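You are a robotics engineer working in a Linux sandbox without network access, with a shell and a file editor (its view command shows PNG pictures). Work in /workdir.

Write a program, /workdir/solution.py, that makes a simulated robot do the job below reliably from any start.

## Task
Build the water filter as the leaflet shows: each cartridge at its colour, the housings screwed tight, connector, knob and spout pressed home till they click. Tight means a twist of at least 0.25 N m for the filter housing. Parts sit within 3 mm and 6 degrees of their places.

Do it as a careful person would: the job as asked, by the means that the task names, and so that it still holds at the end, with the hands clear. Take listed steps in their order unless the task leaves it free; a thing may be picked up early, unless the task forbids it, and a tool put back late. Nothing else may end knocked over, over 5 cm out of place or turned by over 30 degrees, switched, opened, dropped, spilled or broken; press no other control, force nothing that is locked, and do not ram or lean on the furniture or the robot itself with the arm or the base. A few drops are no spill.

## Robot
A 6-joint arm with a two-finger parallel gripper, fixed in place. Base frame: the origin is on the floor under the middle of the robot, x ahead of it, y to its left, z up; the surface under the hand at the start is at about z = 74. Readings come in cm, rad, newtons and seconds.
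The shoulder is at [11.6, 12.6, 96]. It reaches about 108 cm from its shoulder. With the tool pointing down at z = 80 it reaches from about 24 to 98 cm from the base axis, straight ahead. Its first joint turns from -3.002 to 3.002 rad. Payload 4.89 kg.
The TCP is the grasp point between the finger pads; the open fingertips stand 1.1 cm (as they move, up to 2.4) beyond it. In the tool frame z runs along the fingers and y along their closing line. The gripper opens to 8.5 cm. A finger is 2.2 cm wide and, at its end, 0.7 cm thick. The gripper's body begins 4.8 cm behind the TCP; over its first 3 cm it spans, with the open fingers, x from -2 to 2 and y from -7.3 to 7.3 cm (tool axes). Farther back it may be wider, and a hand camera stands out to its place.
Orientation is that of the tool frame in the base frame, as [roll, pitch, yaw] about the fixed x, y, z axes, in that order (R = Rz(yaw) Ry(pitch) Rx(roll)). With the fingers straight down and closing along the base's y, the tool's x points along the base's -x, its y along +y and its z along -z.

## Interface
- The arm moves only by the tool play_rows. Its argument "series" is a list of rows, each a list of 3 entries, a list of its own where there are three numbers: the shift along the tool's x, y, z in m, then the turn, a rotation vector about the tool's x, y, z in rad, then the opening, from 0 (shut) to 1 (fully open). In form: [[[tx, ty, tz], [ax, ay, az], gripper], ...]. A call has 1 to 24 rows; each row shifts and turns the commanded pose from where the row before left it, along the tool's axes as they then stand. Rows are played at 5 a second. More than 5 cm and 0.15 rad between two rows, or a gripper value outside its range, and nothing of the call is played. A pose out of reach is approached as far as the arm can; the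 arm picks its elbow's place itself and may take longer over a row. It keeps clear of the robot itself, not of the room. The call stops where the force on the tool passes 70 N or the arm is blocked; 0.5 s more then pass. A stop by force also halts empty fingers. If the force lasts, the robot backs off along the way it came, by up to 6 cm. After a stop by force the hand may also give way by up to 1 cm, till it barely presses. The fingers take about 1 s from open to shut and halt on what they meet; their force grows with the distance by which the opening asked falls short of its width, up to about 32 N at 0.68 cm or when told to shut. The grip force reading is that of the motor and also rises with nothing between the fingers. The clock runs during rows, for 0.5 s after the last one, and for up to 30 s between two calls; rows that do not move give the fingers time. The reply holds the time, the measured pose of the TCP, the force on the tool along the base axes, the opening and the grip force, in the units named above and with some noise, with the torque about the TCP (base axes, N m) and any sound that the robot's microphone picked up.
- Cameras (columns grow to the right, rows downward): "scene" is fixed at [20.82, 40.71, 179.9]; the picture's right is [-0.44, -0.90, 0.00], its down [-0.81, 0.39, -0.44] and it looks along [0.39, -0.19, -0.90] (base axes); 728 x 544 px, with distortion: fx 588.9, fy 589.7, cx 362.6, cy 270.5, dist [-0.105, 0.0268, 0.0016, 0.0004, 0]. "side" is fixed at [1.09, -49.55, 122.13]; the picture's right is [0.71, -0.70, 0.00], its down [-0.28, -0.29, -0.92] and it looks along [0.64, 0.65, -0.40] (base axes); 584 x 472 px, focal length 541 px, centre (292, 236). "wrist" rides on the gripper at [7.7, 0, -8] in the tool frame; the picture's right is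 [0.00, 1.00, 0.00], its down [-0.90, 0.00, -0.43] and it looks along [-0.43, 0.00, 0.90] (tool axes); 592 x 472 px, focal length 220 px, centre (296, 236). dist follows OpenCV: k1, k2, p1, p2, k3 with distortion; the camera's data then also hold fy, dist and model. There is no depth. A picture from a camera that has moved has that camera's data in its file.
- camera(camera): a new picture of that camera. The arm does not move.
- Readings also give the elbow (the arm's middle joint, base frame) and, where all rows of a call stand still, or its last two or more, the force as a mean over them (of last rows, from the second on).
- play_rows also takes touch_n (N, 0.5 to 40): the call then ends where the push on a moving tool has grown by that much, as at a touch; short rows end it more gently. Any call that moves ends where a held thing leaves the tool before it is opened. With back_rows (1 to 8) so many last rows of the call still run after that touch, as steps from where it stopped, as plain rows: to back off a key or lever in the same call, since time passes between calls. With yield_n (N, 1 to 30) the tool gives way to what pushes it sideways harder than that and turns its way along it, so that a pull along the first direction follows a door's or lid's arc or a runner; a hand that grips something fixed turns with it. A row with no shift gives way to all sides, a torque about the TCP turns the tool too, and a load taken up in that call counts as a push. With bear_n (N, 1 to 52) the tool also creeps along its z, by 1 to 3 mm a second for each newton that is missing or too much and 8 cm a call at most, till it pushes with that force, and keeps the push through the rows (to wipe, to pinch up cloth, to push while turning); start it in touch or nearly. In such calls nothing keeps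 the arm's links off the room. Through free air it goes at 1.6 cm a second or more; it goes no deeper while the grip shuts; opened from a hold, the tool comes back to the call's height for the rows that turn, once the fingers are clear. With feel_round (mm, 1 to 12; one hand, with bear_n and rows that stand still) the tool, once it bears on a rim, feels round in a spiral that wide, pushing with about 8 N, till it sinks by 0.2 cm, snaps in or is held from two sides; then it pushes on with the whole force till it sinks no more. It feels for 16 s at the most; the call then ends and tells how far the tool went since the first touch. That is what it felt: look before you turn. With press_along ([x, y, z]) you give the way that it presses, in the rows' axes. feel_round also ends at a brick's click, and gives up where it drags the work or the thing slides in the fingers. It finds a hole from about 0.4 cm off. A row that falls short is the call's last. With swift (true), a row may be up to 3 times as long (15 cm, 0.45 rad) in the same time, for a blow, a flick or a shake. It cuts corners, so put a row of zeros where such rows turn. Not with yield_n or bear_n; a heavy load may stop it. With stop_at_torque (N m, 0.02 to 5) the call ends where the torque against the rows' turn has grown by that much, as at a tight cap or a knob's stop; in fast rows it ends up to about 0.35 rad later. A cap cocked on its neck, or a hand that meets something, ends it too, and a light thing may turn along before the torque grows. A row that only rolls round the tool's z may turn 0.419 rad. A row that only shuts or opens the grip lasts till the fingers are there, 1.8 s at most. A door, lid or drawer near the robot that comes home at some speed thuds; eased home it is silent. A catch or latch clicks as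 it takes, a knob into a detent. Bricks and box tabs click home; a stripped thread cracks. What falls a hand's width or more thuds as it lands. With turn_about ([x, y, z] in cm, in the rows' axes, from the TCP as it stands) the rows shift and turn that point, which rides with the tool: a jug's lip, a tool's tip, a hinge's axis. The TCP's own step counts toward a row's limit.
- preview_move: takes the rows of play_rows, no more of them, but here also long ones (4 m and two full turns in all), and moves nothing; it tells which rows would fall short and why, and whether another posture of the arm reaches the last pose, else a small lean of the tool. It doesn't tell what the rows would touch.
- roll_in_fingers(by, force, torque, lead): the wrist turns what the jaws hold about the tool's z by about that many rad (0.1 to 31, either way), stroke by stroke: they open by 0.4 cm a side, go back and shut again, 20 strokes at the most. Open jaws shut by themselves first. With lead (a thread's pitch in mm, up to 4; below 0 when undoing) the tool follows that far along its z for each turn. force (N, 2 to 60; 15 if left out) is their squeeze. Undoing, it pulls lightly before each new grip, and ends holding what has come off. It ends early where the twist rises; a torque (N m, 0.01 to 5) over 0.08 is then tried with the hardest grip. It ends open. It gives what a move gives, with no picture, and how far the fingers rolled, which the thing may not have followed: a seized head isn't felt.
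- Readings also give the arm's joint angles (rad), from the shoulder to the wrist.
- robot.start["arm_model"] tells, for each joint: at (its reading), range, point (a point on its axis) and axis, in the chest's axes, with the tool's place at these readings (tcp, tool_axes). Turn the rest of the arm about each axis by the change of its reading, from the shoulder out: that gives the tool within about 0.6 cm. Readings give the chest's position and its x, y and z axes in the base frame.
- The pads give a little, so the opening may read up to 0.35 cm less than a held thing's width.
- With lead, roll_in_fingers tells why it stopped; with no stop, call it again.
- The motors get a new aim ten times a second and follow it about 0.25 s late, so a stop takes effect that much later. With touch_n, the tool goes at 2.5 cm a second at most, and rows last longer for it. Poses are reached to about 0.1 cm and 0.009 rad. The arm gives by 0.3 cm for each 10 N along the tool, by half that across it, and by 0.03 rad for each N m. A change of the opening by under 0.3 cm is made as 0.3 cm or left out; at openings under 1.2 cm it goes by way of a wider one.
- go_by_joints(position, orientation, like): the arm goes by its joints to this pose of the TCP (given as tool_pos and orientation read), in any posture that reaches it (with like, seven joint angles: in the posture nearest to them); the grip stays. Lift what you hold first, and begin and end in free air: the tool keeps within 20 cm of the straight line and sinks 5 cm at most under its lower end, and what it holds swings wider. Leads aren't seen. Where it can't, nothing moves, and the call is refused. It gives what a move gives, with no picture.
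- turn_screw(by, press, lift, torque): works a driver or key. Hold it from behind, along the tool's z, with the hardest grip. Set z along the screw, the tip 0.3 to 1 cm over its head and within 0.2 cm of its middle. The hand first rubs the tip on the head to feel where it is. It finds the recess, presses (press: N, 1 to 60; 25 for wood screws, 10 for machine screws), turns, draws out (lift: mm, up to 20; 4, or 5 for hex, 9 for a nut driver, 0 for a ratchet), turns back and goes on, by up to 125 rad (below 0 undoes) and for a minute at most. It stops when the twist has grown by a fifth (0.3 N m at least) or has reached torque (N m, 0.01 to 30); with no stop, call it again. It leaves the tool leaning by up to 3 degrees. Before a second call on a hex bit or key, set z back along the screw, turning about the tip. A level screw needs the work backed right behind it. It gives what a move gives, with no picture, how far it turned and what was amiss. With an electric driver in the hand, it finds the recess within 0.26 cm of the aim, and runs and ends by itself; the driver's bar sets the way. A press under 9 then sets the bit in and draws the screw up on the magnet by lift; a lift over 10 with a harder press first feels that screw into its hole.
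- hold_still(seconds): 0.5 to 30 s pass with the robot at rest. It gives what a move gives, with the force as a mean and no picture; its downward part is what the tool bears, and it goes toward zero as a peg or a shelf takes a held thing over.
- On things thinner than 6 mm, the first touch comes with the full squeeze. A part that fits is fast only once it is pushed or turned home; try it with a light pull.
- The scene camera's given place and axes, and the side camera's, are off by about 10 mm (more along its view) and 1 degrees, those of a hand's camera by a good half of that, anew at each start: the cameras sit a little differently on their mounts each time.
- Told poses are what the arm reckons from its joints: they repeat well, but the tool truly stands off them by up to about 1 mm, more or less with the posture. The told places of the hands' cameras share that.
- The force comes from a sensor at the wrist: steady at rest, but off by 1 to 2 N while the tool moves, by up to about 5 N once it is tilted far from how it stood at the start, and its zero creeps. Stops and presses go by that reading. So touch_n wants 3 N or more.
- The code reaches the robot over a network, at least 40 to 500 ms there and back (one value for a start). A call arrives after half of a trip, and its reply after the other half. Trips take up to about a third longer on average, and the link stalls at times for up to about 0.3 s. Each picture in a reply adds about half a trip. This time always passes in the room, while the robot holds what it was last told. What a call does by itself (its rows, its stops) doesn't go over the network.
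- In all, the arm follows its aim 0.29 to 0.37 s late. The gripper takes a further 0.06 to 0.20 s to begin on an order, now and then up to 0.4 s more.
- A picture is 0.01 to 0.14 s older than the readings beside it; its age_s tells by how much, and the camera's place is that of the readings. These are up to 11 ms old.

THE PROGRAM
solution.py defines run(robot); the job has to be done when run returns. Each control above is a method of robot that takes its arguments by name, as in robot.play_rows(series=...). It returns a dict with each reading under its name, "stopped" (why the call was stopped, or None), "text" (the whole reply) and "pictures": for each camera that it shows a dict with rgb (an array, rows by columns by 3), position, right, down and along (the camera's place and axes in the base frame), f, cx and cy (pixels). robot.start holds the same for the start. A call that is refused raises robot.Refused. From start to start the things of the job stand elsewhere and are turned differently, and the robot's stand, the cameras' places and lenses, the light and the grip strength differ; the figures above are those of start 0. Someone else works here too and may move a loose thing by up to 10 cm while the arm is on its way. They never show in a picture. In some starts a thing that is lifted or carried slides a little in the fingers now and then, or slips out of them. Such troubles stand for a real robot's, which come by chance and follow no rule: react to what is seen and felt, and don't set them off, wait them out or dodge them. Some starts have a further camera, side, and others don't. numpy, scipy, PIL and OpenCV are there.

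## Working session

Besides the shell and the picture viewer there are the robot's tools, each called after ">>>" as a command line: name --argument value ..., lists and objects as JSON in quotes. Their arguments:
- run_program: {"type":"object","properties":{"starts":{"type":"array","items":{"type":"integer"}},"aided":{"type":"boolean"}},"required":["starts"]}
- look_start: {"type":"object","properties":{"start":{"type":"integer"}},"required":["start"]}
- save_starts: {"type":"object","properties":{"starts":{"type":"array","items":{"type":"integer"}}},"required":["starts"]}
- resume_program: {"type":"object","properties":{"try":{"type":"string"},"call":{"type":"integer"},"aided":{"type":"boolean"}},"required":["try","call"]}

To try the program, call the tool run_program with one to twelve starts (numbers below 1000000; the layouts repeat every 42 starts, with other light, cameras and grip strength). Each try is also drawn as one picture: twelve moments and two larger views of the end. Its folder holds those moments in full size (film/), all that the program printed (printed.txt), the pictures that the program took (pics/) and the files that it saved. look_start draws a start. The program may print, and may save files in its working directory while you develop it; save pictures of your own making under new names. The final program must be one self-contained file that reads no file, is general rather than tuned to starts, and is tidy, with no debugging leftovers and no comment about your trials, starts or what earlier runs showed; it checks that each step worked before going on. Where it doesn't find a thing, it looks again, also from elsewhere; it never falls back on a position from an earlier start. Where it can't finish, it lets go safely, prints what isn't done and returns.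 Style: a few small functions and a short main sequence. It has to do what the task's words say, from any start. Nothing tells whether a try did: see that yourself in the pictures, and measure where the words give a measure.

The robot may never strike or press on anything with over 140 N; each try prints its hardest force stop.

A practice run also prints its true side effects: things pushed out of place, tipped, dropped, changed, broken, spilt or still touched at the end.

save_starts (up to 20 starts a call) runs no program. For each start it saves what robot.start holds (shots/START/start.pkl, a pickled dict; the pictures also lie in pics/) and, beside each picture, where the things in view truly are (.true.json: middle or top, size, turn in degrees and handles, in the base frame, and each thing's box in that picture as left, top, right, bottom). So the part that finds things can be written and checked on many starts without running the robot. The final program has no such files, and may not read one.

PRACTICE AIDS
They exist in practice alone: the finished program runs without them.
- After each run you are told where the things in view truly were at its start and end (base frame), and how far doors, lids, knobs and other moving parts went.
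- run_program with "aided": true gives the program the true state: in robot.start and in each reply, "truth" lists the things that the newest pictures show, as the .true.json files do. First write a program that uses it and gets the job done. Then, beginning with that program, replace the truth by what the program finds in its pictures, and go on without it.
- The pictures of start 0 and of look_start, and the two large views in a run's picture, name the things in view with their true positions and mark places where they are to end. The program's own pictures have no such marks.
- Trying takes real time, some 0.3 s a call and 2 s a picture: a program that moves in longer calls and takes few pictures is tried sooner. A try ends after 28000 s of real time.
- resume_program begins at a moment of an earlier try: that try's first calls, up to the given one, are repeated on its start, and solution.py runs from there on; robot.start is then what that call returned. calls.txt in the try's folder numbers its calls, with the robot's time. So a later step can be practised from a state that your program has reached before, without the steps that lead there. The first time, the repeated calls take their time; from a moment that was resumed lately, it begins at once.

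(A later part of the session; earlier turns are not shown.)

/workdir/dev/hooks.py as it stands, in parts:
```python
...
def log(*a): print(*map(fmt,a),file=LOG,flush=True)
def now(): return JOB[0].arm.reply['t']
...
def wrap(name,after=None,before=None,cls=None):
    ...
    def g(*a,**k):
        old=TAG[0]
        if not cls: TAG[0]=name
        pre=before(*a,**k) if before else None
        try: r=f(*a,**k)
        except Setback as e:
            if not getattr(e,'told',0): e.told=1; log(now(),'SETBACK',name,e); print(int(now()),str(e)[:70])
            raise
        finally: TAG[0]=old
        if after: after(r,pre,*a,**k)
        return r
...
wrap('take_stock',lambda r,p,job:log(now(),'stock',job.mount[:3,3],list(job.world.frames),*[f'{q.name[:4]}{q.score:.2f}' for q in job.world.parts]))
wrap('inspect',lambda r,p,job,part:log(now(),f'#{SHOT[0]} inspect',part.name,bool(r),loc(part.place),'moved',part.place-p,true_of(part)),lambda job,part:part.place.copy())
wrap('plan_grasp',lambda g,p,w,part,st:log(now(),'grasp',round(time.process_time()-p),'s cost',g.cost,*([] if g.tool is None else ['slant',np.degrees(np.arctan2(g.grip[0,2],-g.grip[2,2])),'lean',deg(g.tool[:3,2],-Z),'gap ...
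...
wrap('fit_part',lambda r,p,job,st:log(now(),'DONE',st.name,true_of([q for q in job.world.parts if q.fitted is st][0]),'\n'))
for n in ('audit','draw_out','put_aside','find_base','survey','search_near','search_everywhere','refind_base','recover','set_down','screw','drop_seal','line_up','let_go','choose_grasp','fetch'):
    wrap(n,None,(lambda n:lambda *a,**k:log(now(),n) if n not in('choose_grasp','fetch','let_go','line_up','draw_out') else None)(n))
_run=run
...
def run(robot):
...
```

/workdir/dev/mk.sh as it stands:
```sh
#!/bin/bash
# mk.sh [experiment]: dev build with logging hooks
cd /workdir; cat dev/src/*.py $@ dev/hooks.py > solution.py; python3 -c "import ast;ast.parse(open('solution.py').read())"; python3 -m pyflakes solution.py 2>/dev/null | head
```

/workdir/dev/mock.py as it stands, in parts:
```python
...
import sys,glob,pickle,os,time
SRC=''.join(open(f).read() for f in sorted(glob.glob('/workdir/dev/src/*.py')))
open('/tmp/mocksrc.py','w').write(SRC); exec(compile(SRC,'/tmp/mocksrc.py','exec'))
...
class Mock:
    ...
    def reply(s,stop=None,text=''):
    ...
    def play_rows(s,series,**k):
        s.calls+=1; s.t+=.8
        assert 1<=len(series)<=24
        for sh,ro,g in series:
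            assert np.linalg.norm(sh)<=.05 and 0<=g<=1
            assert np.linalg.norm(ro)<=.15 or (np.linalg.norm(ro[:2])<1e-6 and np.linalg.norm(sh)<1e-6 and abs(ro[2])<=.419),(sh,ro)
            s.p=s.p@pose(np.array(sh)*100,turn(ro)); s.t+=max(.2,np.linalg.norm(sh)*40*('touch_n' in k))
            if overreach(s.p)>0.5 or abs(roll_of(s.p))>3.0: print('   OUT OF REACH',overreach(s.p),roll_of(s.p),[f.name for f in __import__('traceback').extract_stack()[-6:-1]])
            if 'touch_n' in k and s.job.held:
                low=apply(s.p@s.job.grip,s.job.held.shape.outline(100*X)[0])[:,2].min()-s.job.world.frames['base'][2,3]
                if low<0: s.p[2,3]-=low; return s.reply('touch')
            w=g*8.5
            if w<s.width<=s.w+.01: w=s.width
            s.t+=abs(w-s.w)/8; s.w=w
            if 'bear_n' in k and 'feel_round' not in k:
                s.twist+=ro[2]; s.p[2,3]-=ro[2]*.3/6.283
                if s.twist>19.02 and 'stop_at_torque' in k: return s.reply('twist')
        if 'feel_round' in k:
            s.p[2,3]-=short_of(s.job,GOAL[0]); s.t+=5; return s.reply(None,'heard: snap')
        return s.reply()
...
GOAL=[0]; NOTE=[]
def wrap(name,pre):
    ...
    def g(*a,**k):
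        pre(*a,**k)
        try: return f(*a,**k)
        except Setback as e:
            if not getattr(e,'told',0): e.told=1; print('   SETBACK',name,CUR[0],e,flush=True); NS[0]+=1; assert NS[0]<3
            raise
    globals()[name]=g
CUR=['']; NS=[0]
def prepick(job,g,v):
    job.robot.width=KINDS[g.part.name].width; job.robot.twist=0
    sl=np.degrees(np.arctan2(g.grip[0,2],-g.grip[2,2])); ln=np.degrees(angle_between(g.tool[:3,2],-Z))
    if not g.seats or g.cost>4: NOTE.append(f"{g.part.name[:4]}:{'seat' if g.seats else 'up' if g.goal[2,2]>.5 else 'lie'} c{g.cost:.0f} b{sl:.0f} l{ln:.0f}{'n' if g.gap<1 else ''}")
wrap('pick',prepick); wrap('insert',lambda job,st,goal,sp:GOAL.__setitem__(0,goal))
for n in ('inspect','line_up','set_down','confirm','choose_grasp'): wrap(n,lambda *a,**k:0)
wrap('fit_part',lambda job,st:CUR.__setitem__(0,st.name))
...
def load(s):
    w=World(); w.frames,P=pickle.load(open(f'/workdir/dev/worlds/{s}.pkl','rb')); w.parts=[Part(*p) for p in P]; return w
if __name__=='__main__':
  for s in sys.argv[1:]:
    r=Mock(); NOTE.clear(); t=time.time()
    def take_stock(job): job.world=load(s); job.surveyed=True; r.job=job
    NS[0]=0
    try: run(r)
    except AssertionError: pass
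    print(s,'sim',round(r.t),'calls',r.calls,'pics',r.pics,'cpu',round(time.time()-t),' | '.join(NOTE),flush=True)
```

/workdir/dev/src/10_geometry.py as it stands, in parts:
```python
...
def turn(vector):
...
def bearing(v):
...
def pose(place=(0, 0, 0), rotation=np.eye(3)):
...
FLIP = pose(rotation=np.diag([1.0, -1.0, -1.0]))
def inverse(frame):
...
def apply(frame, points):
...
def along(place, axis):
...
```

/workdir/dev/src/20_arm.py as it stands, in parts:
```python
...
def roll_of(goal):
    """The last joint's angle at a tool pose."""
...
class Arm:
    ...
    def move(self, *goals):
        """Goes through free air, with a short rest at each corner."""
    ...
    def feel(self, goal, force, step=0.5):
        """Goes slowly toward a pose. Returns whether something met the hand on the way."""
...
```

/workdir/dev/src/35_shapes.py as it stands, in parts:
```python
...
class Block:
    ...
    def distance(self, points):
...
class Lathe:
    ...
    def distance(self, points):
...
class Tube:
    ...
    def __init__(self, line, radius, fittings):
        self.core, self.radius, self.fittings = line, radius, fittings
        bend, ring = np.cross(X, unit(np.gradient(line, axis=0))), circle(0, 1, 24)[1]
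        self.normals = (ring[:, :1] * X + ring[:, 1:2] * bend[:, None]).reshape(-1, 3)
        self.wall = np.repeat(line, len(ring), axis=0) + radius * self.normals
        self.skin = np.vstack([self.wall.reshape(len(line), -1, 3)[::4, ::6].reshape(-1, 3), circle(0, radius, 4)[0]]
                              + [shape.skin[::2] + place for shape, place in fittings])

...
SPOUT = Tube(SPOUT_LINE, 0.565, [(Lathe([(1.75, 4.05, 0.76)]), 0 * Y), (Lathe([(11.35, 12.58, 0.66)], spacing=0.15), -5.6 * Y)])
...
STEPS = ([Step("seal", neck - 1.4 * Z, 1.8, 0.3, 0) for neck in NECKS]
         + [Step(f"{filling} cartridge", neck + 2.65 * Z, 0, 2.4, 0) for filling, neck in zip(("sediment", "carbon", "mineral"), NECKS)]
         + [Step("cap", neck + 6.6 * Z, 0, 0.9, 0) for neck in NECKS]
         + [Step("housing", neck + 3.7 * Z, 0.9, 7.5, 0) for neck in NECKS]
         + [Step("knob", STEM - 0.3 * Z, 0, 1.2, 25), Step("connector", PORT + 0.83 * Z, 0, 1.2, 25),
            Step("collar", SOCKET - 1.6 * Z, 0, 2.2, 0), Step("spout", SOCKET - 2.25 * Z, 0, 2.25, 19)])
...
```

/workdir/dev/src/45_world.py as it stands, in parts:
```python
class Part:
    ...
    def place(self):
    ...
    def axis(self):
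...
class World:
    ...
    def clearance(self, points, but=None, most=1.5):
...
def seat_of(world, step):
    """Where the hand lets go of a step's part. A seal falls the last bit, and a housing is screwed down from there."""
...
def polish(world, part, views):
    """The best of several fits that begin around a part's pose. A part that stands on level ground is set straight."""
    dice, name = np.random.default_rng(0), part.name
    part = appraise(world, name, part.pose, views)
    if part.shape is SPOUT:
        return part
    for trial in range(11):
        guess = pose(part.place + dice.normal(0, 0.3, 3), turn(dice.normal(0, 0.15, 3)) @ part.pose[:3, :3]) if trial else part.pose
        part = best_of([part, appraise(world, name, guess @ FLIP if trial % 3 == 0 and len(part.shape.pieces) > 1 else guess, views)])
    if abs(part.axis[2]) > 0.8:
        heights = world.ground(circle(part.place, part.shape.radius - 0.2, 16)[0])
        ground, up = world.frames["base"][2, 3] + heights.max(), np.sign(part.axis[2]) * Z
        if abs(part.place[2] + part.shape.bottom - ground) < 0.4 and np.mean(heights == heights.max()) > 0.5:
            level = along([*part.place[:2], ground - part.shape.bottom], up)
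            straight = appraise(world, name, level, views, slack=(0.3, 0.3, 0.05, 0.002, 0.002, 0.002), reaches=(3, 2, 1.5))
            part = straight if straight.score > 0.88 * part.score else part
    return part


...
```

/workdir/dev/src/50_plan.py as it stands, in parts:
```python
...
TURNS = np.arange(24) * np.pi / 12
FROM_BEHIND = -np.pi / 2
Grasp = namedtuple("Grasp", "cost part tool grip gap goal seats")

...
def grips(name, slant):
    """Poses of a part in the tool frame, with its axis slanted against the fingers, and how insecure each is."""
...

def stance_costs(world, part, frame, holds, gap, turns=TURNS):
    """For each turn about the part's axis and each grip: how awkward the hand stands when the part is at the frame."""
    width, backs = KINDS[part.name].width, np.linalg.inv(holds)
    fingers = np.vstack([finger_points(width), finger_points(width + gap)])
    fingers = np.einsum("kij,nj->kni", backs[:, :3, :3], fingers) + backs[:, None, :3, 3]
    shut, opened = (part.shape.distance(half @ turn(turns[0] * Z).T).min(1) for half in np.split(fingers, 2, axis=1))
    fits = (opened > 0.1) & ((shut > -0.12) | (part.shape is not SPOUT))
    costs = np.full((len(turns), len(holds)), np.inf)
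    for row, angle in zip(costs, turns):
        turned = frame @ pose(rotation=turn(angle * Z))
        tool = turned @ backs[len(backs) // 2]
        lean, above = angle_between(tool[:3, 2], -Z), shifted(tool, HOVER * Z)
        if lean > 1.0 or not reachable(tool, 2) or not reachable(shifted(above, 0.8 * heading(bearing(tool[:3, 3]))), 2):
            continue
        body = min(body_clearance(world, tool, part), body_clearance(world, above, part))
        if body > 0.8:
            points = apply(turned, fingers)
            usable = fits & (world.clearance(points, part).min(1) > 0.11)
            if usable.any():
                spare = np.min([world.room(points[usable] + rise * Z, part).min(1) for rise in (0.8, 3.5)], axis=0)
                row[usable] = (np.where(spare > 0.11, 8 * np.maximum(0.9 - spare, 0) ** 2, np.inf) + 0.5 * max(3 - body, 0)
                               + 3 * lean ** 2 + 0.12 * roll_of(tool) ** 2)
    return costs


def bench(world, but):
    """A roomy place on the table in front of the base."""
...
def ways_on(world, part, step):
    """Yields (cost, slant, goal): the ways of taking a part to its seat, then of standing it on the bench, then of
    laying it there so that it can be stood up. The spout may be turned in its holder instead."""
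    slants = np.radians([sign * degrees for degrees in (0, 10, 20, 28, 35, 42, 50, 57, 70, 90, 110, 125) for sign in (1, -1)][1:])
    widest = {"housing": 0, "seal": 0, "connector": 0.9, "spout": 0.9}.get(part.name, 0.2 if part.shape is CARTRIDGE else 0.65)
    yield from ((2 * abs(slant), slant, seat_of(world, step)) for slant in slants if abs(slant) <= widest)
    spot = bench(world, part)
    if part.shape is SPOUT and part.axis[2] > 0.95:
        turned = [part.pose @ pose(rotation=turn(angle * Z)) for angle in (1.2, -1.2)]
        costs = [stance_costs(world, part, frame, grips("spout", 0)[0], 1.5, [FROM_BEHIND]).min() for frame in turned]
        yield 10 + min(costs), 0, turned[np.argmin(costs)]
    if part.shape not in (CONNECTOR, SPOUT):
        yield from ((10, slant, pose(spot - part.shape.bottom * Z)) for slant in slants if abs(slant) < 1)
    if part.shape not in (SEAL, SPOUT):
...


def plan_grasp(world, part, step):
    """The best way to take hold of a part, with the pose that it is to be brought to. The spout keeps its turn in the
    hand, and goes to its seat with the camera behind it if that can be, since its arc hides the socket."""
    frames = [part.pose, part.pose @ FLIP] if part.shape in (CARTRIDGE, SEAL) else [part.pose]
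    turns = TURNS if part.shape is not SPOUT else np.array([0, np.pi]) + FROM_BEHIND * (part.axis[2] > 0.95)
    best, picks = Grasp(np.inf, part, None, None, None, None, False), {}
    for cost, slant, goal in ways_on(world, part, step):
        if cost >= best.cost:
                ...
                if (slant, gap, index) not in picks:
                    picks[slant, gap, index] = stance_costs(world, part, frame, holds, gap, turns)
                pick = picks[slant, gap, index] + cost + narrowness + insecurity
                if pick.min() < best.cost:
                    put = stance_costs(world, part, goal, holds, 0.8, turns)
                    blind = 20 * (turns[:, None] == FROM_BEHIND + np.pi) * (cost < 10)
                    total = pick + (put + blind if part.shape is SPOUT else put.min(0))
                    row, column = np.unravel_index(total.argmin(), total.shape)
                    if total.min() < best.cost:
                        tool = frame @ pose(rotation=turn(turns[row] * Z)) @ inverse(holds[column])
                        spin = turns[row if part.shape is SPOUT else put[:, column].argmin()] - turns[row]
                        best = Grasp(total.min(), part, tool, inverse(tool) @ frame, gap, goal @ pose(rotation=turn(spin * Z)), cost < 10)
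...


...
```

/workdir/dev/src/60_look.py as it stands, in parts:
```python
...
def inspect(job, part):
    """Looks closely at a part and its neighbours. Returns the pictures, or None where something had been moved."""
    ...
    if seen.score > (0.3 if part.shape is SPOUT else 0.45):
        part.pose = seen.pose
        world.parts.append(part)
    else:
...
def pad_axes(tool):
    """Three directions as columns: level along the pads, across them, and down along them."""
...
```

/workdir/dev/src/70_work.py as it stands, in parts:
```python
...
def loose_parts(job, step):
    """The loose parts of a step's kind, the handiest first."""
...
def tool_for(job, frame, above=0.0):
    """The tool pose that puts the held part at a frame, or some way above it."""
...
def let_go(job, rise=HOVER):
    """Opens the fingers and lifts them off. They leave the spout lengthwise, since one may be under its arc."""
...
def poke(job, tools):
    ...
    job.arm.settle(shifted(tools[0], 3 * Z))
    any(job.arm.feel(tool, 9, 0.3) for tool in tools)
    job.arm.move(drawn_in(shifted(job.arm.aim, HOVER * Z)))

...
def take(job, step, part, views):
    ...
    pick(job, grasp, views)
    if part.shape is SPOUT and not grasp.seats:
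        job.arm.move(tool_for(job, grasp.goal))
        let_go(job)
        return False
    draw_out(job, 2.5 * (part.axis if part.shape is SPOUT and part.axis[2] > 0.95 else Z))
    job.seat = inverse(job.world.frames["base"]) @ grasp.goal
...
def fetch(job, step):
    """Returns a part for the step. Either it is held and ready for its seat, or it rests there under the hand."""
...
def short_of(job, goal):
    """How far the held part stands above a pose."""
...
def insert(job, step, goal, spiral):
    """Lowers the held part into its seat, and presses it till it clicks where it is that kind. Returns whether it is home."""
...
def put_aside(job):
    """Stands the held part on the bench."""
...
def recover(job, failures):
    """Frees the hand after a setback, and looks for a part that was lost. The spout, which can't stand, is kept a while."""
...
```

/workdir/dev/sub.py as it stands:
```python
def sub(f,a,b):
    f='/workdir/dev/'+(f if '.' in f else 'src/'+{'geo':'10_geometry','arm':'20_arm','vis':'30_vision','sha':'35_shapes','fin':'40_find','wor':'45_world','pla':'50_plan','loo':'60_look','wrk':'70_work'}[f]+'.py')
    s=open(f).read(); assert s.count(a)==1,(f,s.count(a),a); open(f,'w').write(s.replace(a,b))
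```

```bash
cd /workdir/dev; cat > /tmp/e3.py <<'EOF'
import sys; sys.path.insert(0,'/workdir/dev')
from sub import sub
sub('mock.py',"for n in ('inspect','line_up','set_down','confirm','choose_grasp')","wrap('insert_spout',lambda job,st,goal:GOAL.__setitem__(0,goal))\nfor n in ('inspect','line_up','set_down','confirm','find_loose','nudge')")
sub('mock.py',"job.surveyed=True","job.surveys=1")
sub('mock.py',"""        if 'feel_round' in k:""","""        if k.get('touch_n',0)>15: return s.reply('touch','heard: snap')
        if 'feel_round' in k:""")
sub('mock.py',"    if not g.seats or g.cost>4: NOTE","    if not g.seats or g.cost>4 or g.part.name=='spout': NOTE")
sub('mock.py',"    try: run(r)\n","    if os.environ.get('ONLY'): r.only=os.environ['ONLY'].split(',')\n    try: run(r)\n")
sub('mock.py',"job.surveys=1; r.job=job","job.surveys=1; r.job=job; prefit(job)")
sub('mock.py',"if __name__=='__main__':","""def prefit(job):
    only=os.environ.get('ONLY')
    for st in STEPS if only else ():
        if st.name.split()[-1] not in only.split(','):
            p=[q for q in job.world.parts if q.name==st.name and not q.fitted][0]; p.fitted=st; p.pose=job.world.frames['base']@pose(st.home)
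if __name__=='__main__':""")
sub('hooks.py',"""        except Setback as e:
            if not getattr(e,'told',0): e.told=1; log(now(),'SETBACK',name,e); print(int(now()),str(e)[:70])
""","""        except Exception as e:
            if not getattr(e,'told',0): e.told=1; log(now(),'SETBACK',name,e if isinstance(e,Setback) else traceback.format_exc()); print(int(now()),'' if isinstance(e,Setback) else 'BUG',str(e)[:70])
""")
sub('hooks.py',"""for n in ('audit','draw_out','put_aside','find_base','survey','search_near','search_everywhere','refind_base','recover','set_down','screw','drop_seal','line_up','let_go','choose_grasp','fetch'):
    wrap(n,None,(lambda n:lambda *a,**k:log(now(),n) if n not in('choose_grasp','fetch','let_go','line_up','draw_out') else None)(n))""","""wrap('tap_in',lambda r,p,job,st,goal:log(now(),'tapped in' if r else 'NOT TAPPED IN','short',short_of(job,goal),((job.arm.pose@job.grip)[:3,3]-goal[:3,3])@pad_axes(job.arm.pose)))
wrap('insert_spout',lambda r,p,job,st,goal:log(now(),'inserted' if r else 'NOT INSERTED','short',short_of(job,goal)))
for n in ('audit','draw_out','put_aside','find_base','survey','search_near','search_everywhere','refind_base','recover','set_down','screw','drop_seal','line_up','let_go','find_loose','fetch','press_seal','nudge','poke','take','withdraw'):
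    wrap(n,None,(lambda n:lambda *a,**k:log(now(),n) if n not in('find_loose','take','poke','fetch','let_go','line_up','draw_out') else None)(n))""")
sub('hooks.py',"wrap('inspect',lambda r,p,job,part:log(now(),f'#{SHOT[0]} inspect',part.name,bool(r),","wrap('inspect',lambda r,p,job,part:log(now(),f'#{SHOT[0]} inspect',part.name,bool(r),part.score,")
sub('loo',"""        part.pose = seen.pose
        world.parts.append(part)""","""        part.pose, part.score = seen.pose, seen.score
        world.parts.append(part)""")
EOF
python3 /tmp/e3.py; ls worlds | tr '\n' ' '; ./mk.sh; (ONLY=spout timeout 500 python3 mock.py $(ls worlds | sed 's/.pkl//' | head -6) &  ONLY=spout timeout 500 python3 mock.py $(ls worlds | sed 's/.pkl//' | tail -n +7); wait)
```

```text
0.pkl 1.pkl 10.pkl 11.pkl 2.pkl 3.pkl 4.pkl 5.pkl 6.pkl 7.pkl 8.pkl 9.pkl The filter is built.
4 sim 59 calls 21 pics 6 cpu 4 spou:seat c4 b20 l24
   SETBACK fit_part spout the spout could not be taken the right way up
   SETBACK fit_part spout the spout could not be taken the right way up
   SETBACK fit_part spout the spout could not be taken the right way up
   SETBACK fit_part spout the spout could not be taken the right way up
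   SETBACK pick spout a move was cut short (the arm fell short)
   SETBACK pick spout a move was cut short (the arm fell short)
   SETBACK pick spout a move was cut short (the arm fell short)
   SETBACK pick spout a move was cut short (the arm fell short)
   SETBACK pick spout a move was cut short (the arm fell short)
   SETBACK pick spout a move was cut short (the arm fell short)
   SETBACK pick spout a move was cut short (the arm fell short)
   SETBACK pick spout a move was cut short (the arm fell short)
   SETBACK pick spout a move was cut short (the arm fell short)
   SETBACK pick spout a move was cut short (the arm fell short)
Stopped because .
Stopped because a move was cut short (the arm fell short).
Not done: spout.
0 sim 439 calls 217 pics 75 cpu 92 spou:up c11 b0 l4 | spou:up c11 b-0 l4 | spou:up c11 b-0 l4 | spou:up c11 b-0 l4 | spou:up c11 b-0 l4 | spou:up c11 b-0 l4 | spou:up c11 b-0 l4 | spou:up c11 b-0 l4 | spou:up c11 b-0 l4 | spou:up c11 b-0 l4 | spou:up c11 b-0 l4 | spou:up c11 b-0 l4 | spou:up c11 b-0 l4 | spou:up c11 b-0 l4 | spou:up c11 b-0 l4 | spou:up c11 b-0 l4 | spou:up c11 b-0 l4 | spou:up c11 b-0 l4 | spou:up c11 b-0 l4 | spou:up c11 b-0 l4 | spou:up c11 b-0 l4 | spou:up c11 b-0 l4 | spou:up c11 b-0 l4 | spou:up c11 b-0 l4 | spou:up c11 b-0 l4
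   SETBACK pick spout a move was cut short (the arm fell short)
   SETBACK pick spout a move was cut short (the arm fell short)
Stopped because .
Stopped because a move was cut short (the arm fell short).
Not done: spout.
5 sim 435 calls 217 pics 75 cpu 92 spou:up c11 b-0 l4 | spou:up c11 b0 l4 | spou:up c11 b0 l4 | spou:up c11 b0 l4 | spou:up c11 b0 l4 | spou:up c11 b0 l4 | spou:up c11 b0 l4 | spou:up c11 b0 l4 | spou:up c11 b0 l4 | spou:up c11 b0 l4 | spou:up c11 b0 l4 | spou:up c11 b0 l4 | spou:up c11 b0 l4 | spou:up c11 b0 l4 | spou:up c11 b0 l4 | spou:up c11 b0 l4 | spou:up c11 b0 l4 | spou:up c11 b0 l4 | spou:up c11 b0 l4 | spou:up c11 b0 l4 | spou:up c11 b0 l4 | spou:up c11 b0 l4 | spou:up c11 b0 l4 | spou:up c11 b0 l4 | spou:up c11 b0 l4
   SETBACK fit_part spout the spout could not be taken the right way up
   SETBACK fit_part spout the spout could not be taken the right way up
   SETBACK fit_part spout the spout could not be taken the right way up
   SETBACK fit_part spout the spout could not be taken the right way up
   SETBACK fit_part spout a move was cut short (the arm fell short)
Stopped because 'Tube' object has no attribute 'bottom'.
Stopped because 'Tube' object has no attribute 'bottom'.
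Not done: spout.
1 sim 378 calls 194 pics 60 cpu 68 spou:up c11 b0 l4 | spou:up c11 b-0 l4 | spou:up c11 b-0 l4 | spou:up c10 b-0 l4 | spou:up c11 b-0 l4 | spou:up c10 b-0 l4 | spou:up c11 b-0 l4 | spou:up c10 b-0 l4 | spou:up c11 b-0 l4 | spou:up c10 b-0 l4 | spou:up c11 b-0 l4 | spou:up c10 b-0 l4 | spou:up c11 b-0 l4 | spou:up c10 b-0 l4 | spou:up c11 b-0 l4 | spou:up c10 b-0 l4 | spou:up c11 b-0 l4 | spou:up c10 b-0 l4 | spou:up c11 b-0 l4 | spou:up c10 b-0 l4
   SETBACK fit_part spout a move was cut short (the arm fell short)
Stopped because 'Tube' object has no attribute 'bottom'.
Stopped because 'Tube' object has no attribute 'bottom'.
Not done: spout.
6 sim 433 calls 202 pics 60 cpu 67 spou:up c11 b-0 l4 | spou:up c11 b0 l4 | spou:up c11 b0 l4 | spou:up c11 b0 l4 | spou:up c11 b0 l4 | spou:up c11 b0 l4 | spou:up c11 b0 l4 | spou:up c11 b0 l4 | spou:up c11 b0 l4 | spou:up c11 b0 l4 | spou:up c11 b0 l4 | spou:up c11 b0 l4 | spou:up c11 b0 l4 | spou:up c11 b0 l4 | spou:up c11 b0 l4 | spou:up c11 b0 l4 | spou:up c11 b0 l4 | spou:up c11 b0 l4 | spou:up c11 b0 l4 | spou:up c11 b0 l4
   SETBACK fit_part spout the spout could not be taken the right way up
   SETBACK fit_part spout the spout could not be taken the right way up
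   SETBACK fit_part spout the spout could not be taken the right way up
   SETBACK fit_part spout the spout could not be taken the right way up
   SETBACK fit_part spout a move was cut short (the arm fell short)
Stopped because 'Tube' object has no attribute 'bottom'.
Stopped because 'Tube' object has no attribute 'bottom'.
Not done: spout.
10 sim 376 calls 194 pics 60 cpu 65 spou:up c11 b-0 l4 | spou:up c11 b0 l4 | spou:up c11 b0 l4 | spou:up c11 b0 l4 | spou:up c11 b0 l4 | spou:up c11 b0 l4 | spou:up c11 b0 l4 | spou:up c11 b0 l4 | spou:up c11 b0 l4 | spou:up c11 b0 l4 | spou:up c11 b0 l4 | spou:up c11 b0 l4 | spou:up c11 b0 l4 | spou:up c11 b0 l4 | spou:up c11 b0 l4 | spou:up c11 b0 l4 | spou:up c11 b0 l4 | spou:up c11 b0 l4 | spou:up c11 b0 l4 | spou:up c11 b0 l4
The filter is built.
11 sim 46 calls 18 pics 6 cpu 2 spou:seat c2 b-0 l4
   SETBACK pick spout a move was cut short (the arm fell short)
   SETBACK pick spout a move was cut short (the arm fell short)
   SETBACK pick spout a move was cut short (the arm fell short)
   SETBACK pick spout a move was cut short (the arm fell short)
   SETBACK pick spout a move was cut short (the arm fell short)
   SETBACK pick spout a move was cut short (the arm fell short)
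Stopped because .
Not done: spout.
7 sim 443 calls 226 pics 78 cpu 85 spou:up c11 b0 l4 | spou:up c11 b-0 l4 | spou:up c11 b-0 l4 | spou:up c11 b-0 l4 | spou:up c11 b-0 l4 | spou:up c11 b-0 l4 | spou:up c11 b-0 l4 | spou:up c11 b-0 l4 | spou:up c11 b-0 l4 | spou:up c11 b-0 l4 | spou:up c11 b-0 l4 | spou:up c11 b-0 l4 | spou:up c11 b-0 l4 | spou:up c11 b-0 l4 | spou:up c11 b-0 l4 | spou:up c11 b-0 l4 | spou:up c11 b-0 l4 | spou:up c11 b-0 l4 | spou:up c11 b-0 l4 | spou:up c11 b-0 l4 | spou:up c11 b-0 l4 | spou:up c11 b-0 l4 | spou:up c11 b-0 l4 | spou:up c11 b-0 l4 | spou:up c11 b-0 l4 | spou:up c11 b-0 l4
   SETBACK fit_part spout the spout could not be taken the right way up
   SETBACK fit_part spout the spout could not be taken the right way up
   SETBACK fit_part spout the spout could not be taken the right way up
   SETBACK pick spout a move was cut short (the arm fell short)
   SETBACK pick spout a move was cut short (the arm fell short)
   SETBACK pick spout a move was cut short (the arm fell short)
   SETBACK pick spout a move was cut short (the arm fell short)
   SETBACK pick spout a move was cut short (the arm fell short)
   SETBACK fit_part spout the spout could not be taken the right way up
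   SETBACK pick spout a move was cut short (the arm fell short)
Stopped because .
Stopped because a move was cut short (the arm fell short).
Not done: spout.
2 sim 443 calls 217 pics 75 cpu 83 spou:up c11 b0 l4 | spou:up c11 b-0 l4 | spou:up c11 b-0 l4 | spou:up c11 b-0 l4 | spou:up c11 b-0 l4 | spou:up c11 b-0 l4 | spou:up c11 b-0 l4 | spou:up c11 b-0 l4 | spou:up c11 b-0 l4 | spou:up c11 b-0 l4 | spou:up c11 b-0 l4 | spou:up c11 b-0 l4 | spou:up c11 b-0 l4 | spou:up c11 b-0 l4 | spou:up c11 b-0 l4 | spou:up c11 b-0 l4 | spou:up c11 b-0 l4 | spou:up c11 b-0 l4 | spou:up c11 b-0 l4 | spou:up c11 b-0 l4 | spou:up c11 b-0 l4 | spou:up c11 b-0 l4 | spou:up c11 b-0 l4 | spou:up c11 b-0 l4 | spou:up c11 b-0 l4
The filter is built.
3 sim 49 calls 19 pics 6 cpu 3 spou:seat c4 b20 l24
   SETBACK pick spout a move was cut short (the arm fell short)
   SETBACK pick spout a move was cut short (the arm fell short)
   SETBACK pick spout a move was cut short (the arm fell short)
   SETBACK pick spout a move was cut short (the arm fell short)
   SETBACK pick spout a move was cut short (the arm fell short)
   SETBACK pick spout a move was cut short (the arm fell short)
Stopped because .
Stopped because a move was cut short (the arm fell short).
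Not done: spout.
8 sim 435 calls 217 pics 75 cpu 84 spou:up c11 b0 l4 | spou:up c11 b-0 l4 | spou:up c11 b-0 l4 | spou:up c11 b-0 l4 | spou:up c11 b-0 l4 | spou:up c11 b-0 l4 | spou:up c11 b-0 l4 | spou:up c11 b-0 l4 | spou:up c11 b-0 l4 | spou:up c11 b-0 l4 | spou:up c11 b-0 l4 | spou:up c11 b-0 l4 | spou:up c11 b-0 l4 | spou:up c11 b-0 l4 | spou:up c11 b-0 l4 | spou:up c11 b-0 l4 | spou:up c11 b-0 l4 | spou:up c11 b-0 l4 | spou:up c11 b-0 l4 | spou:up c11 b-0 l4 | spou:up c11 b-0 l4 | spou:up c11 b-0 l4 | spou:up c11 b-0 l4 | spou:up c11 b-0 l4 | spou:up c11 b-0 l4
   SETBACK fit_part spout the spout could not be taken the right way up
   SETBACK fit_part spout the spout could not be taken the right way up
   SETBACK pick spout a move was cut short (the arm fell short)
   SETBACK pick spout a move was cut short (the arm fell short)
   SETBACK pick spout a move was cut short (the arm fell short)
   SETBACK pick spout a move was cut short (the arm fell short)
   SETBACK pick spout a move was cut short (the arm fell short)
   SETBACK pick spout a move was cut short (the arm fell short)
Stopped because .
Not done: spout.
9 sim 437 calls 217 pics 75 cpu 92 spou:up c11 b-0 l4 | spou:up c11 b0 l4 | spou:up c11 b0 l4 | spou:up c11 b0 l4 | spou:up c11 b0 l4 | spou:up c11 b0 l4 | spou:up c11 b0 l4 | spou:up c11 b0 l4 | spou:up c11 b0 l4 | spou:up c11 b0 l4 | spou:up c11 b0 l4 | spou:up c11 b0 l4 | spou:up c11 b0 l4 | spou:up c11 b0 l4 | spou:up c11 b0 l4 | spou:up c11 b0 l4 | spou:up c11 b0 l4 | spou:up c11 b0 l4 | spou:up c11 b0 l4 | spou:up c11 b0 l4 | spou:up c11 b0 l4 | spou:up c11 b0 l4 | spou:up c11 b0 l4 | spou:up c11 b0 l4 | spou:up c11 b0 l4
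```

```bash
cd /workdir/dev; cat > m50.py <<'EOF'
from mock import *
os.environ['ONLY']='spout'
class J: pass
for s in range(12):
    j=J(); j.world=w=load(s); prefit(j); p=[q for q in w.parts if q.name=='spout'][0]; B=w.frames['base']
    g=seat_of(w,STEPS[-1]); out=[]
    for t in (-np.pi/2,np.pi/2):
        cs=[]
        for sl in (0,20,-20,35,-35,50,-50):
            h,_=grips('spout',np.radians(sl)); cs.append((stance_costs(w,p,p.pose,h,1.5,[t]).min(),stance_costs(w,p,g,h,.8,[t]).min()))
        out.append(' '.join(f'{a:.0f}/{b:.0f}'.replace('inf','-') for a,b in cs))
    tool=g@pose(rotation=turn(-np.pi/2*Z))@inverse(grips('spout',0)[0][0])
    print(s,'spoutyaw',round(np.degrees(bearing((inverse(B)@p.pose)[:3,0]))),'roll',round(roll_of(tool),2),'| behind',out[0],'| arc',out[1])
EOF
timeout 300 python3 m50.py
```

```text
0 spoutyaw -6 roll 2.94 | behind 1/- 1/- 1/- 2/- 2/- 3/- 3/- | arc 0/0 1/0 0/0 1/1 1/1 3/2 2/-
1 spoutyaw 0 roll 3.12 | behind 1/- 1/- 1/- 2/- 2/- -/- 3/- | arc 0/0 1/0 0/0 1/1 1/1 3/2 2/3
2 spoutyaw -2 roll 2.94 | behind 1/- 1/- 1/- 2/- 2/- 3/- 3/- | arc 0/0 1/0 0/0 1/1 1/1 3/2 2/-
3 spoutyaw -9 roll 2.88 | behind 1/- 1/- 1/1 2/- 2/2 3/- 3/- | arc 0/0 1/0 0/0 1/1 1/1 3/2 2/-
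4 spoutyaw 11 roll -2.87 | behind 1/- 1/- 1/1 2/- 2/2 -/- -/- | arc 0/0 1/0 0/0 1/1 1/1 3/2 2/3
5 spoutyaw 4 roll -3.08 | behind 1/- 1/- 1/- 2/- 2/- 3/- 3/- | arc 0/0 1/0 0/0 1/1 1/1 3/2 2/3
6 spoutyaw 5 roll 2.94 | behind 1/- 1/- 1/- 2/- 2/- 3/- 3/- | arc 0/0 1/0 0/0 1/1 1/1 3/- 2/3
7 spoutyaw 5 roll 3.13 | behind 1/- 1/- 1/- 2/- 2/- 3/- 3/- | arc 0/0 1/0 0/0 1/1 1/1 3/2 2/3
8 spoutyaw 3 roll 3.11 | behind 1/- 1/- 1/- 2/- 2/- 3/- 3/- | arc 0/0 1/0 0/0 1/1 1/1 3/2 2/-
9 spoutyaw 7 roll -3.1 | behind 1/- 1/- 1/- 2/- 2/- 3/- 3/- | arc 0/0 1/0 0/0 1/1 1/1 3/2 2/-
10 spoutyaw -1 roll 3.12 | behind 1/- 1/- 1/- 2/- 2/- 3/- 3/- | arc 0/0 1/0 0/0 1/1 1/1 3/2 2/-
11 spoutyaw -5 roll 2.85 | behind 1/1 1/- 1/1 2/- 2/2 3/- 3/- | arc 0/0 1/0 0/0 1/1 1/1 3/2 2/-
```

```bash
cd /workdir; for s in 1 3 4 6 7 8 9 10 11; do echo "== $s"; awk '/inspect spout/{f=1} f' runs/016_start$s/log.txt | grep -v "^    " | grep "grasp\|inhand\|nserted\|NSERTED\|DONE" | head -6 | cut -c1-150; done; python3 - <<'EOF'
import pickle
d=pickle.load(open('/workdir/shots/0/start.pkl','rb')) if 0 else None
import glob
f=glob.glob('/workdir/shots/0/start.pkl')[0]; d=pickle.load(open(f,'rb'))
for j in d['arm_model']['joints'] if 'joints' in d['arm_model'] else [d['arm_model']]: print(str(j)[:200])
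EOF
```

```text
== 1
1105.60 grasp 1 s cost 3.38 slant -0.00 lean 3.94 gap 1.50 seats True roll -0.52
1121.00 #138 inhand 0.80 0.79 [0.16 -0.01 -0.00] deg 0.79 err[-0.10 -0.12 -0.14] t1/0
1123.00 #139 inhand 0.73 0.71 [0.13 0.01 -0.01] deg 0.58 err[-0.10 -0.19 -0.15] t1/1
1145.80 NOT INSERTED short 0.10 [0.11 -0.08]
1150.60 #140 inhand 0.83 0.82 [0.23 -0.00 -0.03] deg 1.17 err[-0.04 -0.18 -0.16] t1/1
1152.80 #141 inhand 0.79 0.79 [0.08 0.00 -0.03] deg 0.35 err[-0.14 -0.22 -0.21] t0/1
== 3
969.50 grasp 1 s cost 3.41 slant 0.00 lean 3.99 gap 1.50 seats True roll -0.66
986.30 #125 inhand 0.75 0.78 [0.15 0.00 0.00] deg 0.68 err[0.00 -0.11 -0.18] t1/0
988.30 #126 inhand 0.79 0.79 [0.04 -0.01 0.02] deg 0.27 err[-0.05 -0.13 -0.26] t0/1
1001.80 inserted short -0.19 [0.11 0.33]
1004.90 DONE spout err[-0.11 -0.16 -0.16] t0/0 
== 4
1358.30 grasp 1 s cost 2.72 slant 10.00 lean 13.83 gap 1.50 seats True roll 2.60
1388.00 #176 inhand 0.58 0.59 [0.01 -0.01 -0.01] deg 0.11 err[0.00 0.02 -0.11] t0/1
1390.10 #177 inhand 0.66 0.68 [0.03 0.01 -0.00] deg 0.09 err[-0.00 -0.01 -0.08] t0/0
1401.70 inserted short 0.12 [-0.13 -0.22]
1405.10 DONE spout err[-0.21 0.10 -0.22] t0/0 
== 6
1240.40 grasp 1 s cost 3.44 slant 0.00 lean 5.03 gap 1.50 seats True roll -0.81
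1258.70 #150 inhand 0.58 0.59 [0.16 0.03 -0.05] deg 1.11 err[-0.00 -0.09 -0.06] t1/1
1261.10 #151 inhand 0.58 0.60 [0.11 0.01 -0.01] deg 0.51 err[-0.01 -0.07 -0.03] t0/1
1285.10 NOT INSERTED short 0.03 [0.14 -0.02]
1290.20 #152 inhand 0.33 0.44 [-0.61 -0.03 0.51] deg 0.30 err[0.18 0.55 -0.58] t0/0
1292.70 #153 inhand 0.51 0.52 [0.08 -0.00 -0.01] deg 0.36 err[0.14 0.50 -0.56] t0/0
== 7
1106.30 grasp 1 s cost 3.40 slant -0.00 lean 3.85 gap 1.50 seats True roll -0.66
1121.30 #147 inhand 0.77 0.76 [0.22 -0.01 -0.00] deg 1.08 err[-0.02 -0.20 -0.11] t1/0
1123.20 #148 inhand 0.67 0.71 [0.17 -0.04 -0.08] deg 0.74 err[-0.02 -0.21 -0.05] t1/1
1133.00 inserted short -0.04 [0.20 0.03]
1136.00 DONE spout err[-0.03 -0.19 -0.12] t0/0 
== 8
1491.00 grasp 1 s cost 3.39 slant 0.00 lean 4.43 gap 1.50 seats True roll -0.63
1507.20 #245 inhand 0.72 0.71 [0.18 -0.03 -0.05] deg 1.09 err[0.07 -0.03 -0.17] t1/0
1509.50 #246 inhand 0.71 0.71 [0.05 -0.03 0.01] deg 0.30 err[0.05 -0.09 -0.12] t0/1
1533.70 NOT INSERTED short 0.05 [0.07 -0.02]
1538.50 #247 inhand 0.68 0.70 [-0.06 -0.03 0.02] deg 0.22 err[-0.02 -0.03 -0.20] t0/1
1540.90 #248 inhand 0.68 0.69 [0.09 -0.02 -0.02] deg 0.43 err[0.11 -0.04 -0.26] t0/1
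== 9
1310.70 grasp 1 s cost 3.39 slant -0.00 lean 3.75 gap 1.50 seats True roll -0.61
1327.10 #158 inhand 0.76 0.80 [-0.07 -0.01 0.01] deg 0.12 err[0.02 0.01 -0.22] t0/0
1329.50 #159 inhand 0.76 0.77 [-0.15 -0.00 -0.00] deg 0.59 err[-0.03 0.11 -0.23] t1/0
1351.40 NOT INSERTED short 2.15 [0.17 -0.06]
1355.50 #160 inhand 0.38 0.51 [-0.21 0.01 0.20] deg 0.64 err[-0.14 0.49 -0.52] t1/3
1357.90 #161 inhand 0.35 0.53 [-0.43 0.01 0.44] deg 0.19 err[-0.11 0.98 -0.91] t0/2
== 10
1201.90 grasp 1 s cost 3.39 slant -0.00 lean 4.12 gap 1.50 seats True roll -0.59
1220.70 #134 inhand 0.66 0.68 [-0.07 0.01 -0.01] deg 0.17 err[-0.04 0.03 -0.11] t0/1
1223.30 #135 inhand 0.66 0.69 [-0.03 0.01 -0.03] deg 0.15 err[0.02 0.03 -0.04] t0/0
1247.00 NOT INSERTED short 0.11 [0.16 0.05]
1252.20 #136 inhand 0.72 0.73 [-0.19 0.03 -0.03] deg 0.73 err[-0.05 0.04 -0.11] t1/0
1254.90 #137 inhand 0.72 0.73 [-0.08 0.03 -0.02] deg 0.38 err[-0.01 0.11 -0.08] t1/1
== 11
868.20 grasp 1 s cost 2.04 slant -0.00 lean 3.70 gap 1.50 seats True roll 2.47
885.80 #120 inhand 0.69 0.68 [-0.08 -0.02 0.01] deg 0.42 err[0.02 -0.05 -0.14] t1/0
887.50 #121 inhand 0.68 0.68 [0.04 -0.01 -0.00] deg 0.08 err[0.02 0.04 -0.17] t0/0
899.20 inserted short 0.01 [-0.36 0.03]
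902.20 DONE spout err[-0.11 0.25 -0.15] t0/0 
{'at': [-0.41731, -0.01484, 0.0, 1.70431, 1.69053, 1.5708, -0.41836], 'range': [[-2.96706, 2.96706], [-1.65806, 1.95477], [0.0, 0.0], [0.03491, 2.86234], [-1.15192, 4.76475], [-2.96706, 2.96706], [-3.
```

```bash
cd /workdir/dev; cat > /tmp/e4.py <<'EOF'
import sys; sys.path.insert(0,'/workdir/dev')
from sub import sub
sub('pla','FROM_BEHIND = -np.pi / 2\n','')
sub('pla','''def stance_costs(world, part, frame, holds, gap, turns=TURNS):
    """For each turn about the part's axis and each grip: how awkward the hand stands when the part is at the frame."""
''','''def stance_costs(world, part, frame, holds, gap):
    """For each turn about the part's axis and each grip: how awkward the hand stands when the part is at the frame."""
''')
sub('pla','''    shut, opened = (part.shape.distance(half @ turn(turns[0] * Z).T).min(1) for half in np.split(fingers, 2, axis=1))
    fits = (opened > 0.1) & ((shut > -0.12) | (part.shape is not SPOUT))
    costs = np.full((len(turns), len(holds)), np.inf)
    for row, angle in zip(costs, turns):
''','''    costs = np.full((len(TURNS), len(holds)), np.inf)
    for row, angle in list(zip(costs, TURNS))[::6 if part.shape is SPOUT else 1]:
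''')
sub('pla','''            points = apply(turned, fingers)
            usable = fits & (world.clearance(points, part).min(1) > 0.11)
''','''            points = apply(turned, fingers)
            shut, opened = (half.min(1) for half in np.split(part.shape.distance(fingers @ turn(angle * Z).T), 2, axis=1))
            usable = (opened > 0.1) & ((shut > -0.12) | (part.shape is not SPOUT)) & (world.clearance(points, part).min(1) > 0.11)
''')
sub('pla','''    laying it there so that it can be stood up. The spout may be turned in its holder instead."""''','''    laying it there so that it can be stood up. The spout is best held aslant, so that its arc does not hide its foot."""''')
sub('pla','''    yield from ((2 * abs(slant), slant, seat_of(world, step)) for slant in slants if abs(slant) <= widest)
    spot = bench(world, part)
    if part.shape is SPOUT and part.axis[2] > 0.95:
        turned = [part.pose @ pose(rotation=turn(angle * Z)) for angle in (1.2, -1.2)]
        costs = [stance_costs(world, part, frame, grips("spout", 0)[0], 1.5, [FROM_BEHIND]).min() for frame in turned]
        yield 10 + min(costs), 0, turned[np.argmin(costs)]
''','''    costs = 6 * np.abs(slants - 0.6) if part.shape is SPOUT else 2 * np.abs(slants)
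    yield from ((costs[k], slants[k], seat_of(world, step)) for k in np.argsort(costs) if abs(slants[k]) <= widest)
    spot = bench(world, part)
''')
sub('pla','''    """The best way to take hold of a part, with the pose that it is to be brought to. The spout keeps its turn in the
    hand, and goes to its seat with the camera behind it if that can be, since its arc hides the socket."""''','''    """The best way to take hold of a part, with the pose that it is to be brought to. Only the spout's turn matters there."""''')
sub('pla','''    turns = TURNS if part.shape is not SPOUT else np.array([0, np.pi]) + FROM_BEHIND * (part.axis[2] > 0.95)
''','')
sub('pla','stance_costs(world, part, frame, holds, gap, turns)','stance_costs(world, part, frame, holds, gap)')
sub('pla','''                    put = stance_costs(world, part, goal, holds, 0.8, turns)
                    blind = 20 * (turns[:, None] == FROM_BEHIND + np.pi) * (cost < 10)
                    total = pick + (put + blind if part.shape is SPOUT else put.min(0))
''','''                    put = stance_costs(world, part, goal, holds, 0.8)
                    total = pick + (put if part.shape is SPOUT else put.min(0))
''')
sub('pla','turn(turns[row] * Z)) @ inverse','turn(TURNS[row] * Z)) @ inverse')
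sub('pla','spin = turns[row if part.shape is SPOUT else put[:, column].argmin()] - turns[row]','spin = 0 if part.shape is SPOUT else TURNS[put[:, column].argmin()] - TURNS[row]')
sub('sha','''        self.core, self.radius, self.fittings = line, radius, fittings
''','''        self.core, self.radius, self.fittings, self.bottom = line, radius, fittings, 0.0
''')
sub('wrk','''    if part.shape is SPOUT and not grasp.seats:
        job.arm.move(tool_for(job, grasp.goal))
        let_go(job)
        return False
''','')
sub('wrk','''    any(job.arm.feel(tool, 9, 0.3) for tool in tools)
''','''    for tool in tools:
        if job.arm.feel(tool, 9, 0.3):
            break
''')
sub('mock.py',"; NS[0]+=1; assert NS[0]<3\n","; NS[0]+=1\n            if NS[0]>2: raise KeyboardInterrupt\n")
sub('mock.py',"except AssertionError: pass","except KeyboardInterrupt: pass")
sub('mock.py',"' | '.join(NOTE),","' | '.join(NOTE)[:250],")
EOF
python3 /tmp/e4.py; grep -n "cost < 10" src/50_plan.py;  (ONLY=spout timeout 500 python3 mock.py 0 1 2 3 4 5 &  ONLY=spout timeout 500 python3 mock.py 6 7 8 9 10 11; wait) | grep -v built
```

```text
115:                        best = Grasp(total.min(), part, tool, inverse(tool) @ frame, gap, goal @ pose(rotation=turn(spin * Z)), cost < 10)
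0 sim 38 calls 17 pics 6 cpu 2 spou:seat c3 b-28 l32
6 sim 39 calls 17 pics 6 cpu 2 spou:seat c3 b-28 l32
1 sim 38 calls 17 pics 6 cpu 2 spou:seat c3 b-28 l32
7 sim 38 calls 17 pics 6 cpu 2 spou:seat c3 b-28 l32
8 sim 38 calls 17 pics 6 cpu 2 spou:seat c3 b-28 l32
2 sim 38 calls 17 pics 6 cpu 2 spou:seat c3 b-28 l32
9 sim 38 calls 17 pics 6 cpu 2 spou:seat c3 b-28 l32
3 sim 38 calls 17 pics 6 cpu 2 spou:seat c3 b-28 l32
10 sim 38 calls 17 pics 6 cpu 2 spou:seat c3 b-28 l32
4 sim 38 calls 17 pics 6 cpu 2 spou:seat c3 b-28 l32
5 sim 38 calls 17 pics 6 cpu 2 spou:seat c3 b-28 l32
11 sim 38 calls 17 pics 6 cpu 2 spou:seat c3 b-28 l32
```

```bash
cd /workdir/dev; python3 - <<'EOF'
from sub import sub
sub('wor','''        ground, up = world.frames["base"][2, 3] + heights.max(), np.sign(part.axis[2]) * Z
        if abs(part.place[2] + part.shape.bottom - ground) < 0.4 and np.mean(heights == heights.max()) > 0.5:
            level = along([*part.place[:2], ground - part.shape.bottom], up)
''','''        height = world.frames["base"][2, 3] + heights.max() + (part.shape.top if part.axis[2] < 0 else -part.shape.bottom)
        if abs(part.place[2] - height) < 0.4 and np.mean(heights == heights.max()) > 0.5:
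            level = along([*part.place[:2], height], np.sign(part.axis[2]) * Z)
''')
EOF
cat > x3.py <<'EOF'

ALL=list(STEPS); STEPS[:]=ALL[-2:]
_build=build
def build(job):
    _build(job)
    for name in ('cap','knob'):
        st=[s for s in ALL if s.name==name][0]
        try:
            part=loose_parts(job,st)[0]; part.pose=part.pose@FLIP
            globals()['loose_parts']=lambda job,step,part=part:[part] if part in job.world.parts else _lp(job,step)
            fetch(job,st); put_aside(job); TAG[0]='flip'; part.pose=part.pose@FLIP
            inspect(job,part)
        except Setback as e:
            print(name,e); recover(job,1)
        globals()['loose_parts']=_lp
_lp=loose_parts
EOF
cat > /tmp/mk.py <<'EOF'
from mock import *
import mock
os.environ['ONLY']='cap,knob'
for s in sys.argv[1:]:
    r=Mock(); NOTE.clear()
    def ts(job):
        job.world=load(s); job.surveys=1; r.job=job; prefit(job)
        for n in ('cap','knob'):
            p=[q for q in job.world.parts if q.name==n][0]; p.pose=p.pose@FLIP
    mock.take_stock=ts; NS[0]=0
    try: run(r)
    except KeyboardInterrupt: pass
    print(s,round(r.t),' | '.join(NOTE)[:300],flush=True)
EOF
cp /tmp/mk.py m51.py; (timeout 500 python3 m51.py 0 1 & timeout 500 python3 m51.py 2 3; wait) | cut -c1-300
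```

```text
   plan cap 15 s 10.341684449758997
   plan cap 21 s 10.340298641516107
   plan cap 15 s 11.061458054627662
   plan cap 14 s 11.060001185095548
   plan cap 15 s 11.06145805468343
   plan cap 14 s 11.060001185099345
   plan cap 15 s 11.06145805468343
   plan cap 14 s 11.06000118509732
   plan cap 15 s 11.061458054683431
   plan cap 13 s 11.060001185097322
   plan cap 15 s 11.061458054683436
   plan cap 14 s 11.060001185097322
   plan cap 13 s 11.060001185097322
   plan cap 15 s 11.061458054683467
   plan cap 13 s 11.06000118509733
   SETBACK fit_part cap the cap could not be taken the right way up
   plan cap 14 s 11.061458054683616
   plan cap 13 s 11.06000118509736
   plan cap 14 s 11.06145805468436
   SETBACK fit_part cap the cap could not be taken the right way up
   plan cap 13 s 11.060001185097512
   plan cap 14 s 11.061458054688082
   plan cap 13 s 11.060001185098281
   plan cap 14 s 11.061458054706689
   plan cap 13 s 11.060001185102118
   plan cap 14 s 11.061458054799727
   plan cap 14 s 11.06000118512131
   plan cap 14 s 11.06145805526492
   plan cap 13 s 11.060001185217272
   plan cap 14 s 11.061458057590887
   plan cap 13 s 11.060001185697198
   plan cap 14 s 11.061458069220784
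   plan cap 13 s 11.060001188099738
   plan cap 14 s 11.061458127371864
   plan cap 14 s 11.06000120018529
   SETBACK fit_part cap the cap could not be taken the right way up
   plan cap 14 s 11.061458418167112
   plan cap 14 s 11.060001262434293
   plan cap 14 s 11.061459873139796
   SETBACK fit_part cap the cap could not be taken the right way up
   plan cap 14 s 11.060001619211882
   plan cap 14 s 11.061467172931557
   plan cap 14 s 11.060004541600044
   plan cap 14 s 11.06150429752476
   plan cap 13 s 11.060047627691223
   SETBACK pick cap a move was cut short (the arm fell short)
0 566 cap:lie c24 b-125 l55 | cap:up c10 b0 l0 | cap:up c11 b0 l0 | cap:up c11 b0 l0 | cap:up c11 b0 l0 | cap:up c11 b0 l0 | cap:up c11 b0 l0 | cap:up c11 b0 l0 | cap:up c11 b0 l0 | cap:up c11 b0 l0 | cap:up c11 b0 l0 | cap:up c11 b0 l0 | cap:up c11 b0 l0 | cap:up c11 b0 l0 | cap:up c11 b0 l0 | cap:
   plan cap 13 s 11.061705865198716
   SETBACK set_down cap a move was cut short (the arm fell short)
2 545 cap:up c10 b-0 l0 | cap:up c11 b-0 l0 | cap:up c11 b-0 l0 | cap:up c11 b-0 l0 | cap:up c11 b-0 l0 | cap:up c11 b-0 l0 | cap:up c11 b-0 l0 | cap:up c11 b-0 l0 | cap:up c11 b-0 l0 | cap:up c11 b-0 l0 | cap:up c11 b-0 l0 | cap:up c11 b-0 l0 | cap:up c11 b-0 l0 | cap:up c11 b-0 l0 | cap:up c11 b-0
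   plan cap 14 s 11.060069561795924
   plan cap 17 s 10.34108353772013
   plan cap 21 s 10.37745734976868
   plan cap 15 s 11.062135997296506
   plan cap 14 s 11.062037694238597
   plan cap 15 s 11.062135997330543
   plan cap 14 s 11.062037694329293
   plan cap 15 s 11.062135997330548
   plan cap 14 s 11.062037694329293
   plan cap 15 s 11.062135997321251
   plan cap 14 s 11.06203769430361
   plan cap 15 s 11.062135997321262
   plan cap 14 s 11.062037694303633
   plan cap 15 s 11.062135997321286
   plan cap 14 s 11.06203769430368
   plan cap 15 s 11.062135997321436
   plan cap 14 s 11.062037694303964
   SETBACK fit_part cap the cap could not be taken the right way up
   plan cap 15 s 11.062135997322185
   SETBACK fit_part cap the cap could not be taken the right way up
   plan cap 14 s 11.062037694305383
   plan cap 15 s 11.062135997325928
   plan cap 14 s 11.062037694312485
   plan cap 13 s 11.062037694347994
   plan cap 15 s 11.062135997344646
   plan cap 14 s 11.062037694525543
   plan cap 15 s 11.062135997438231
   plan cap 15 s 11.06203769541328
```

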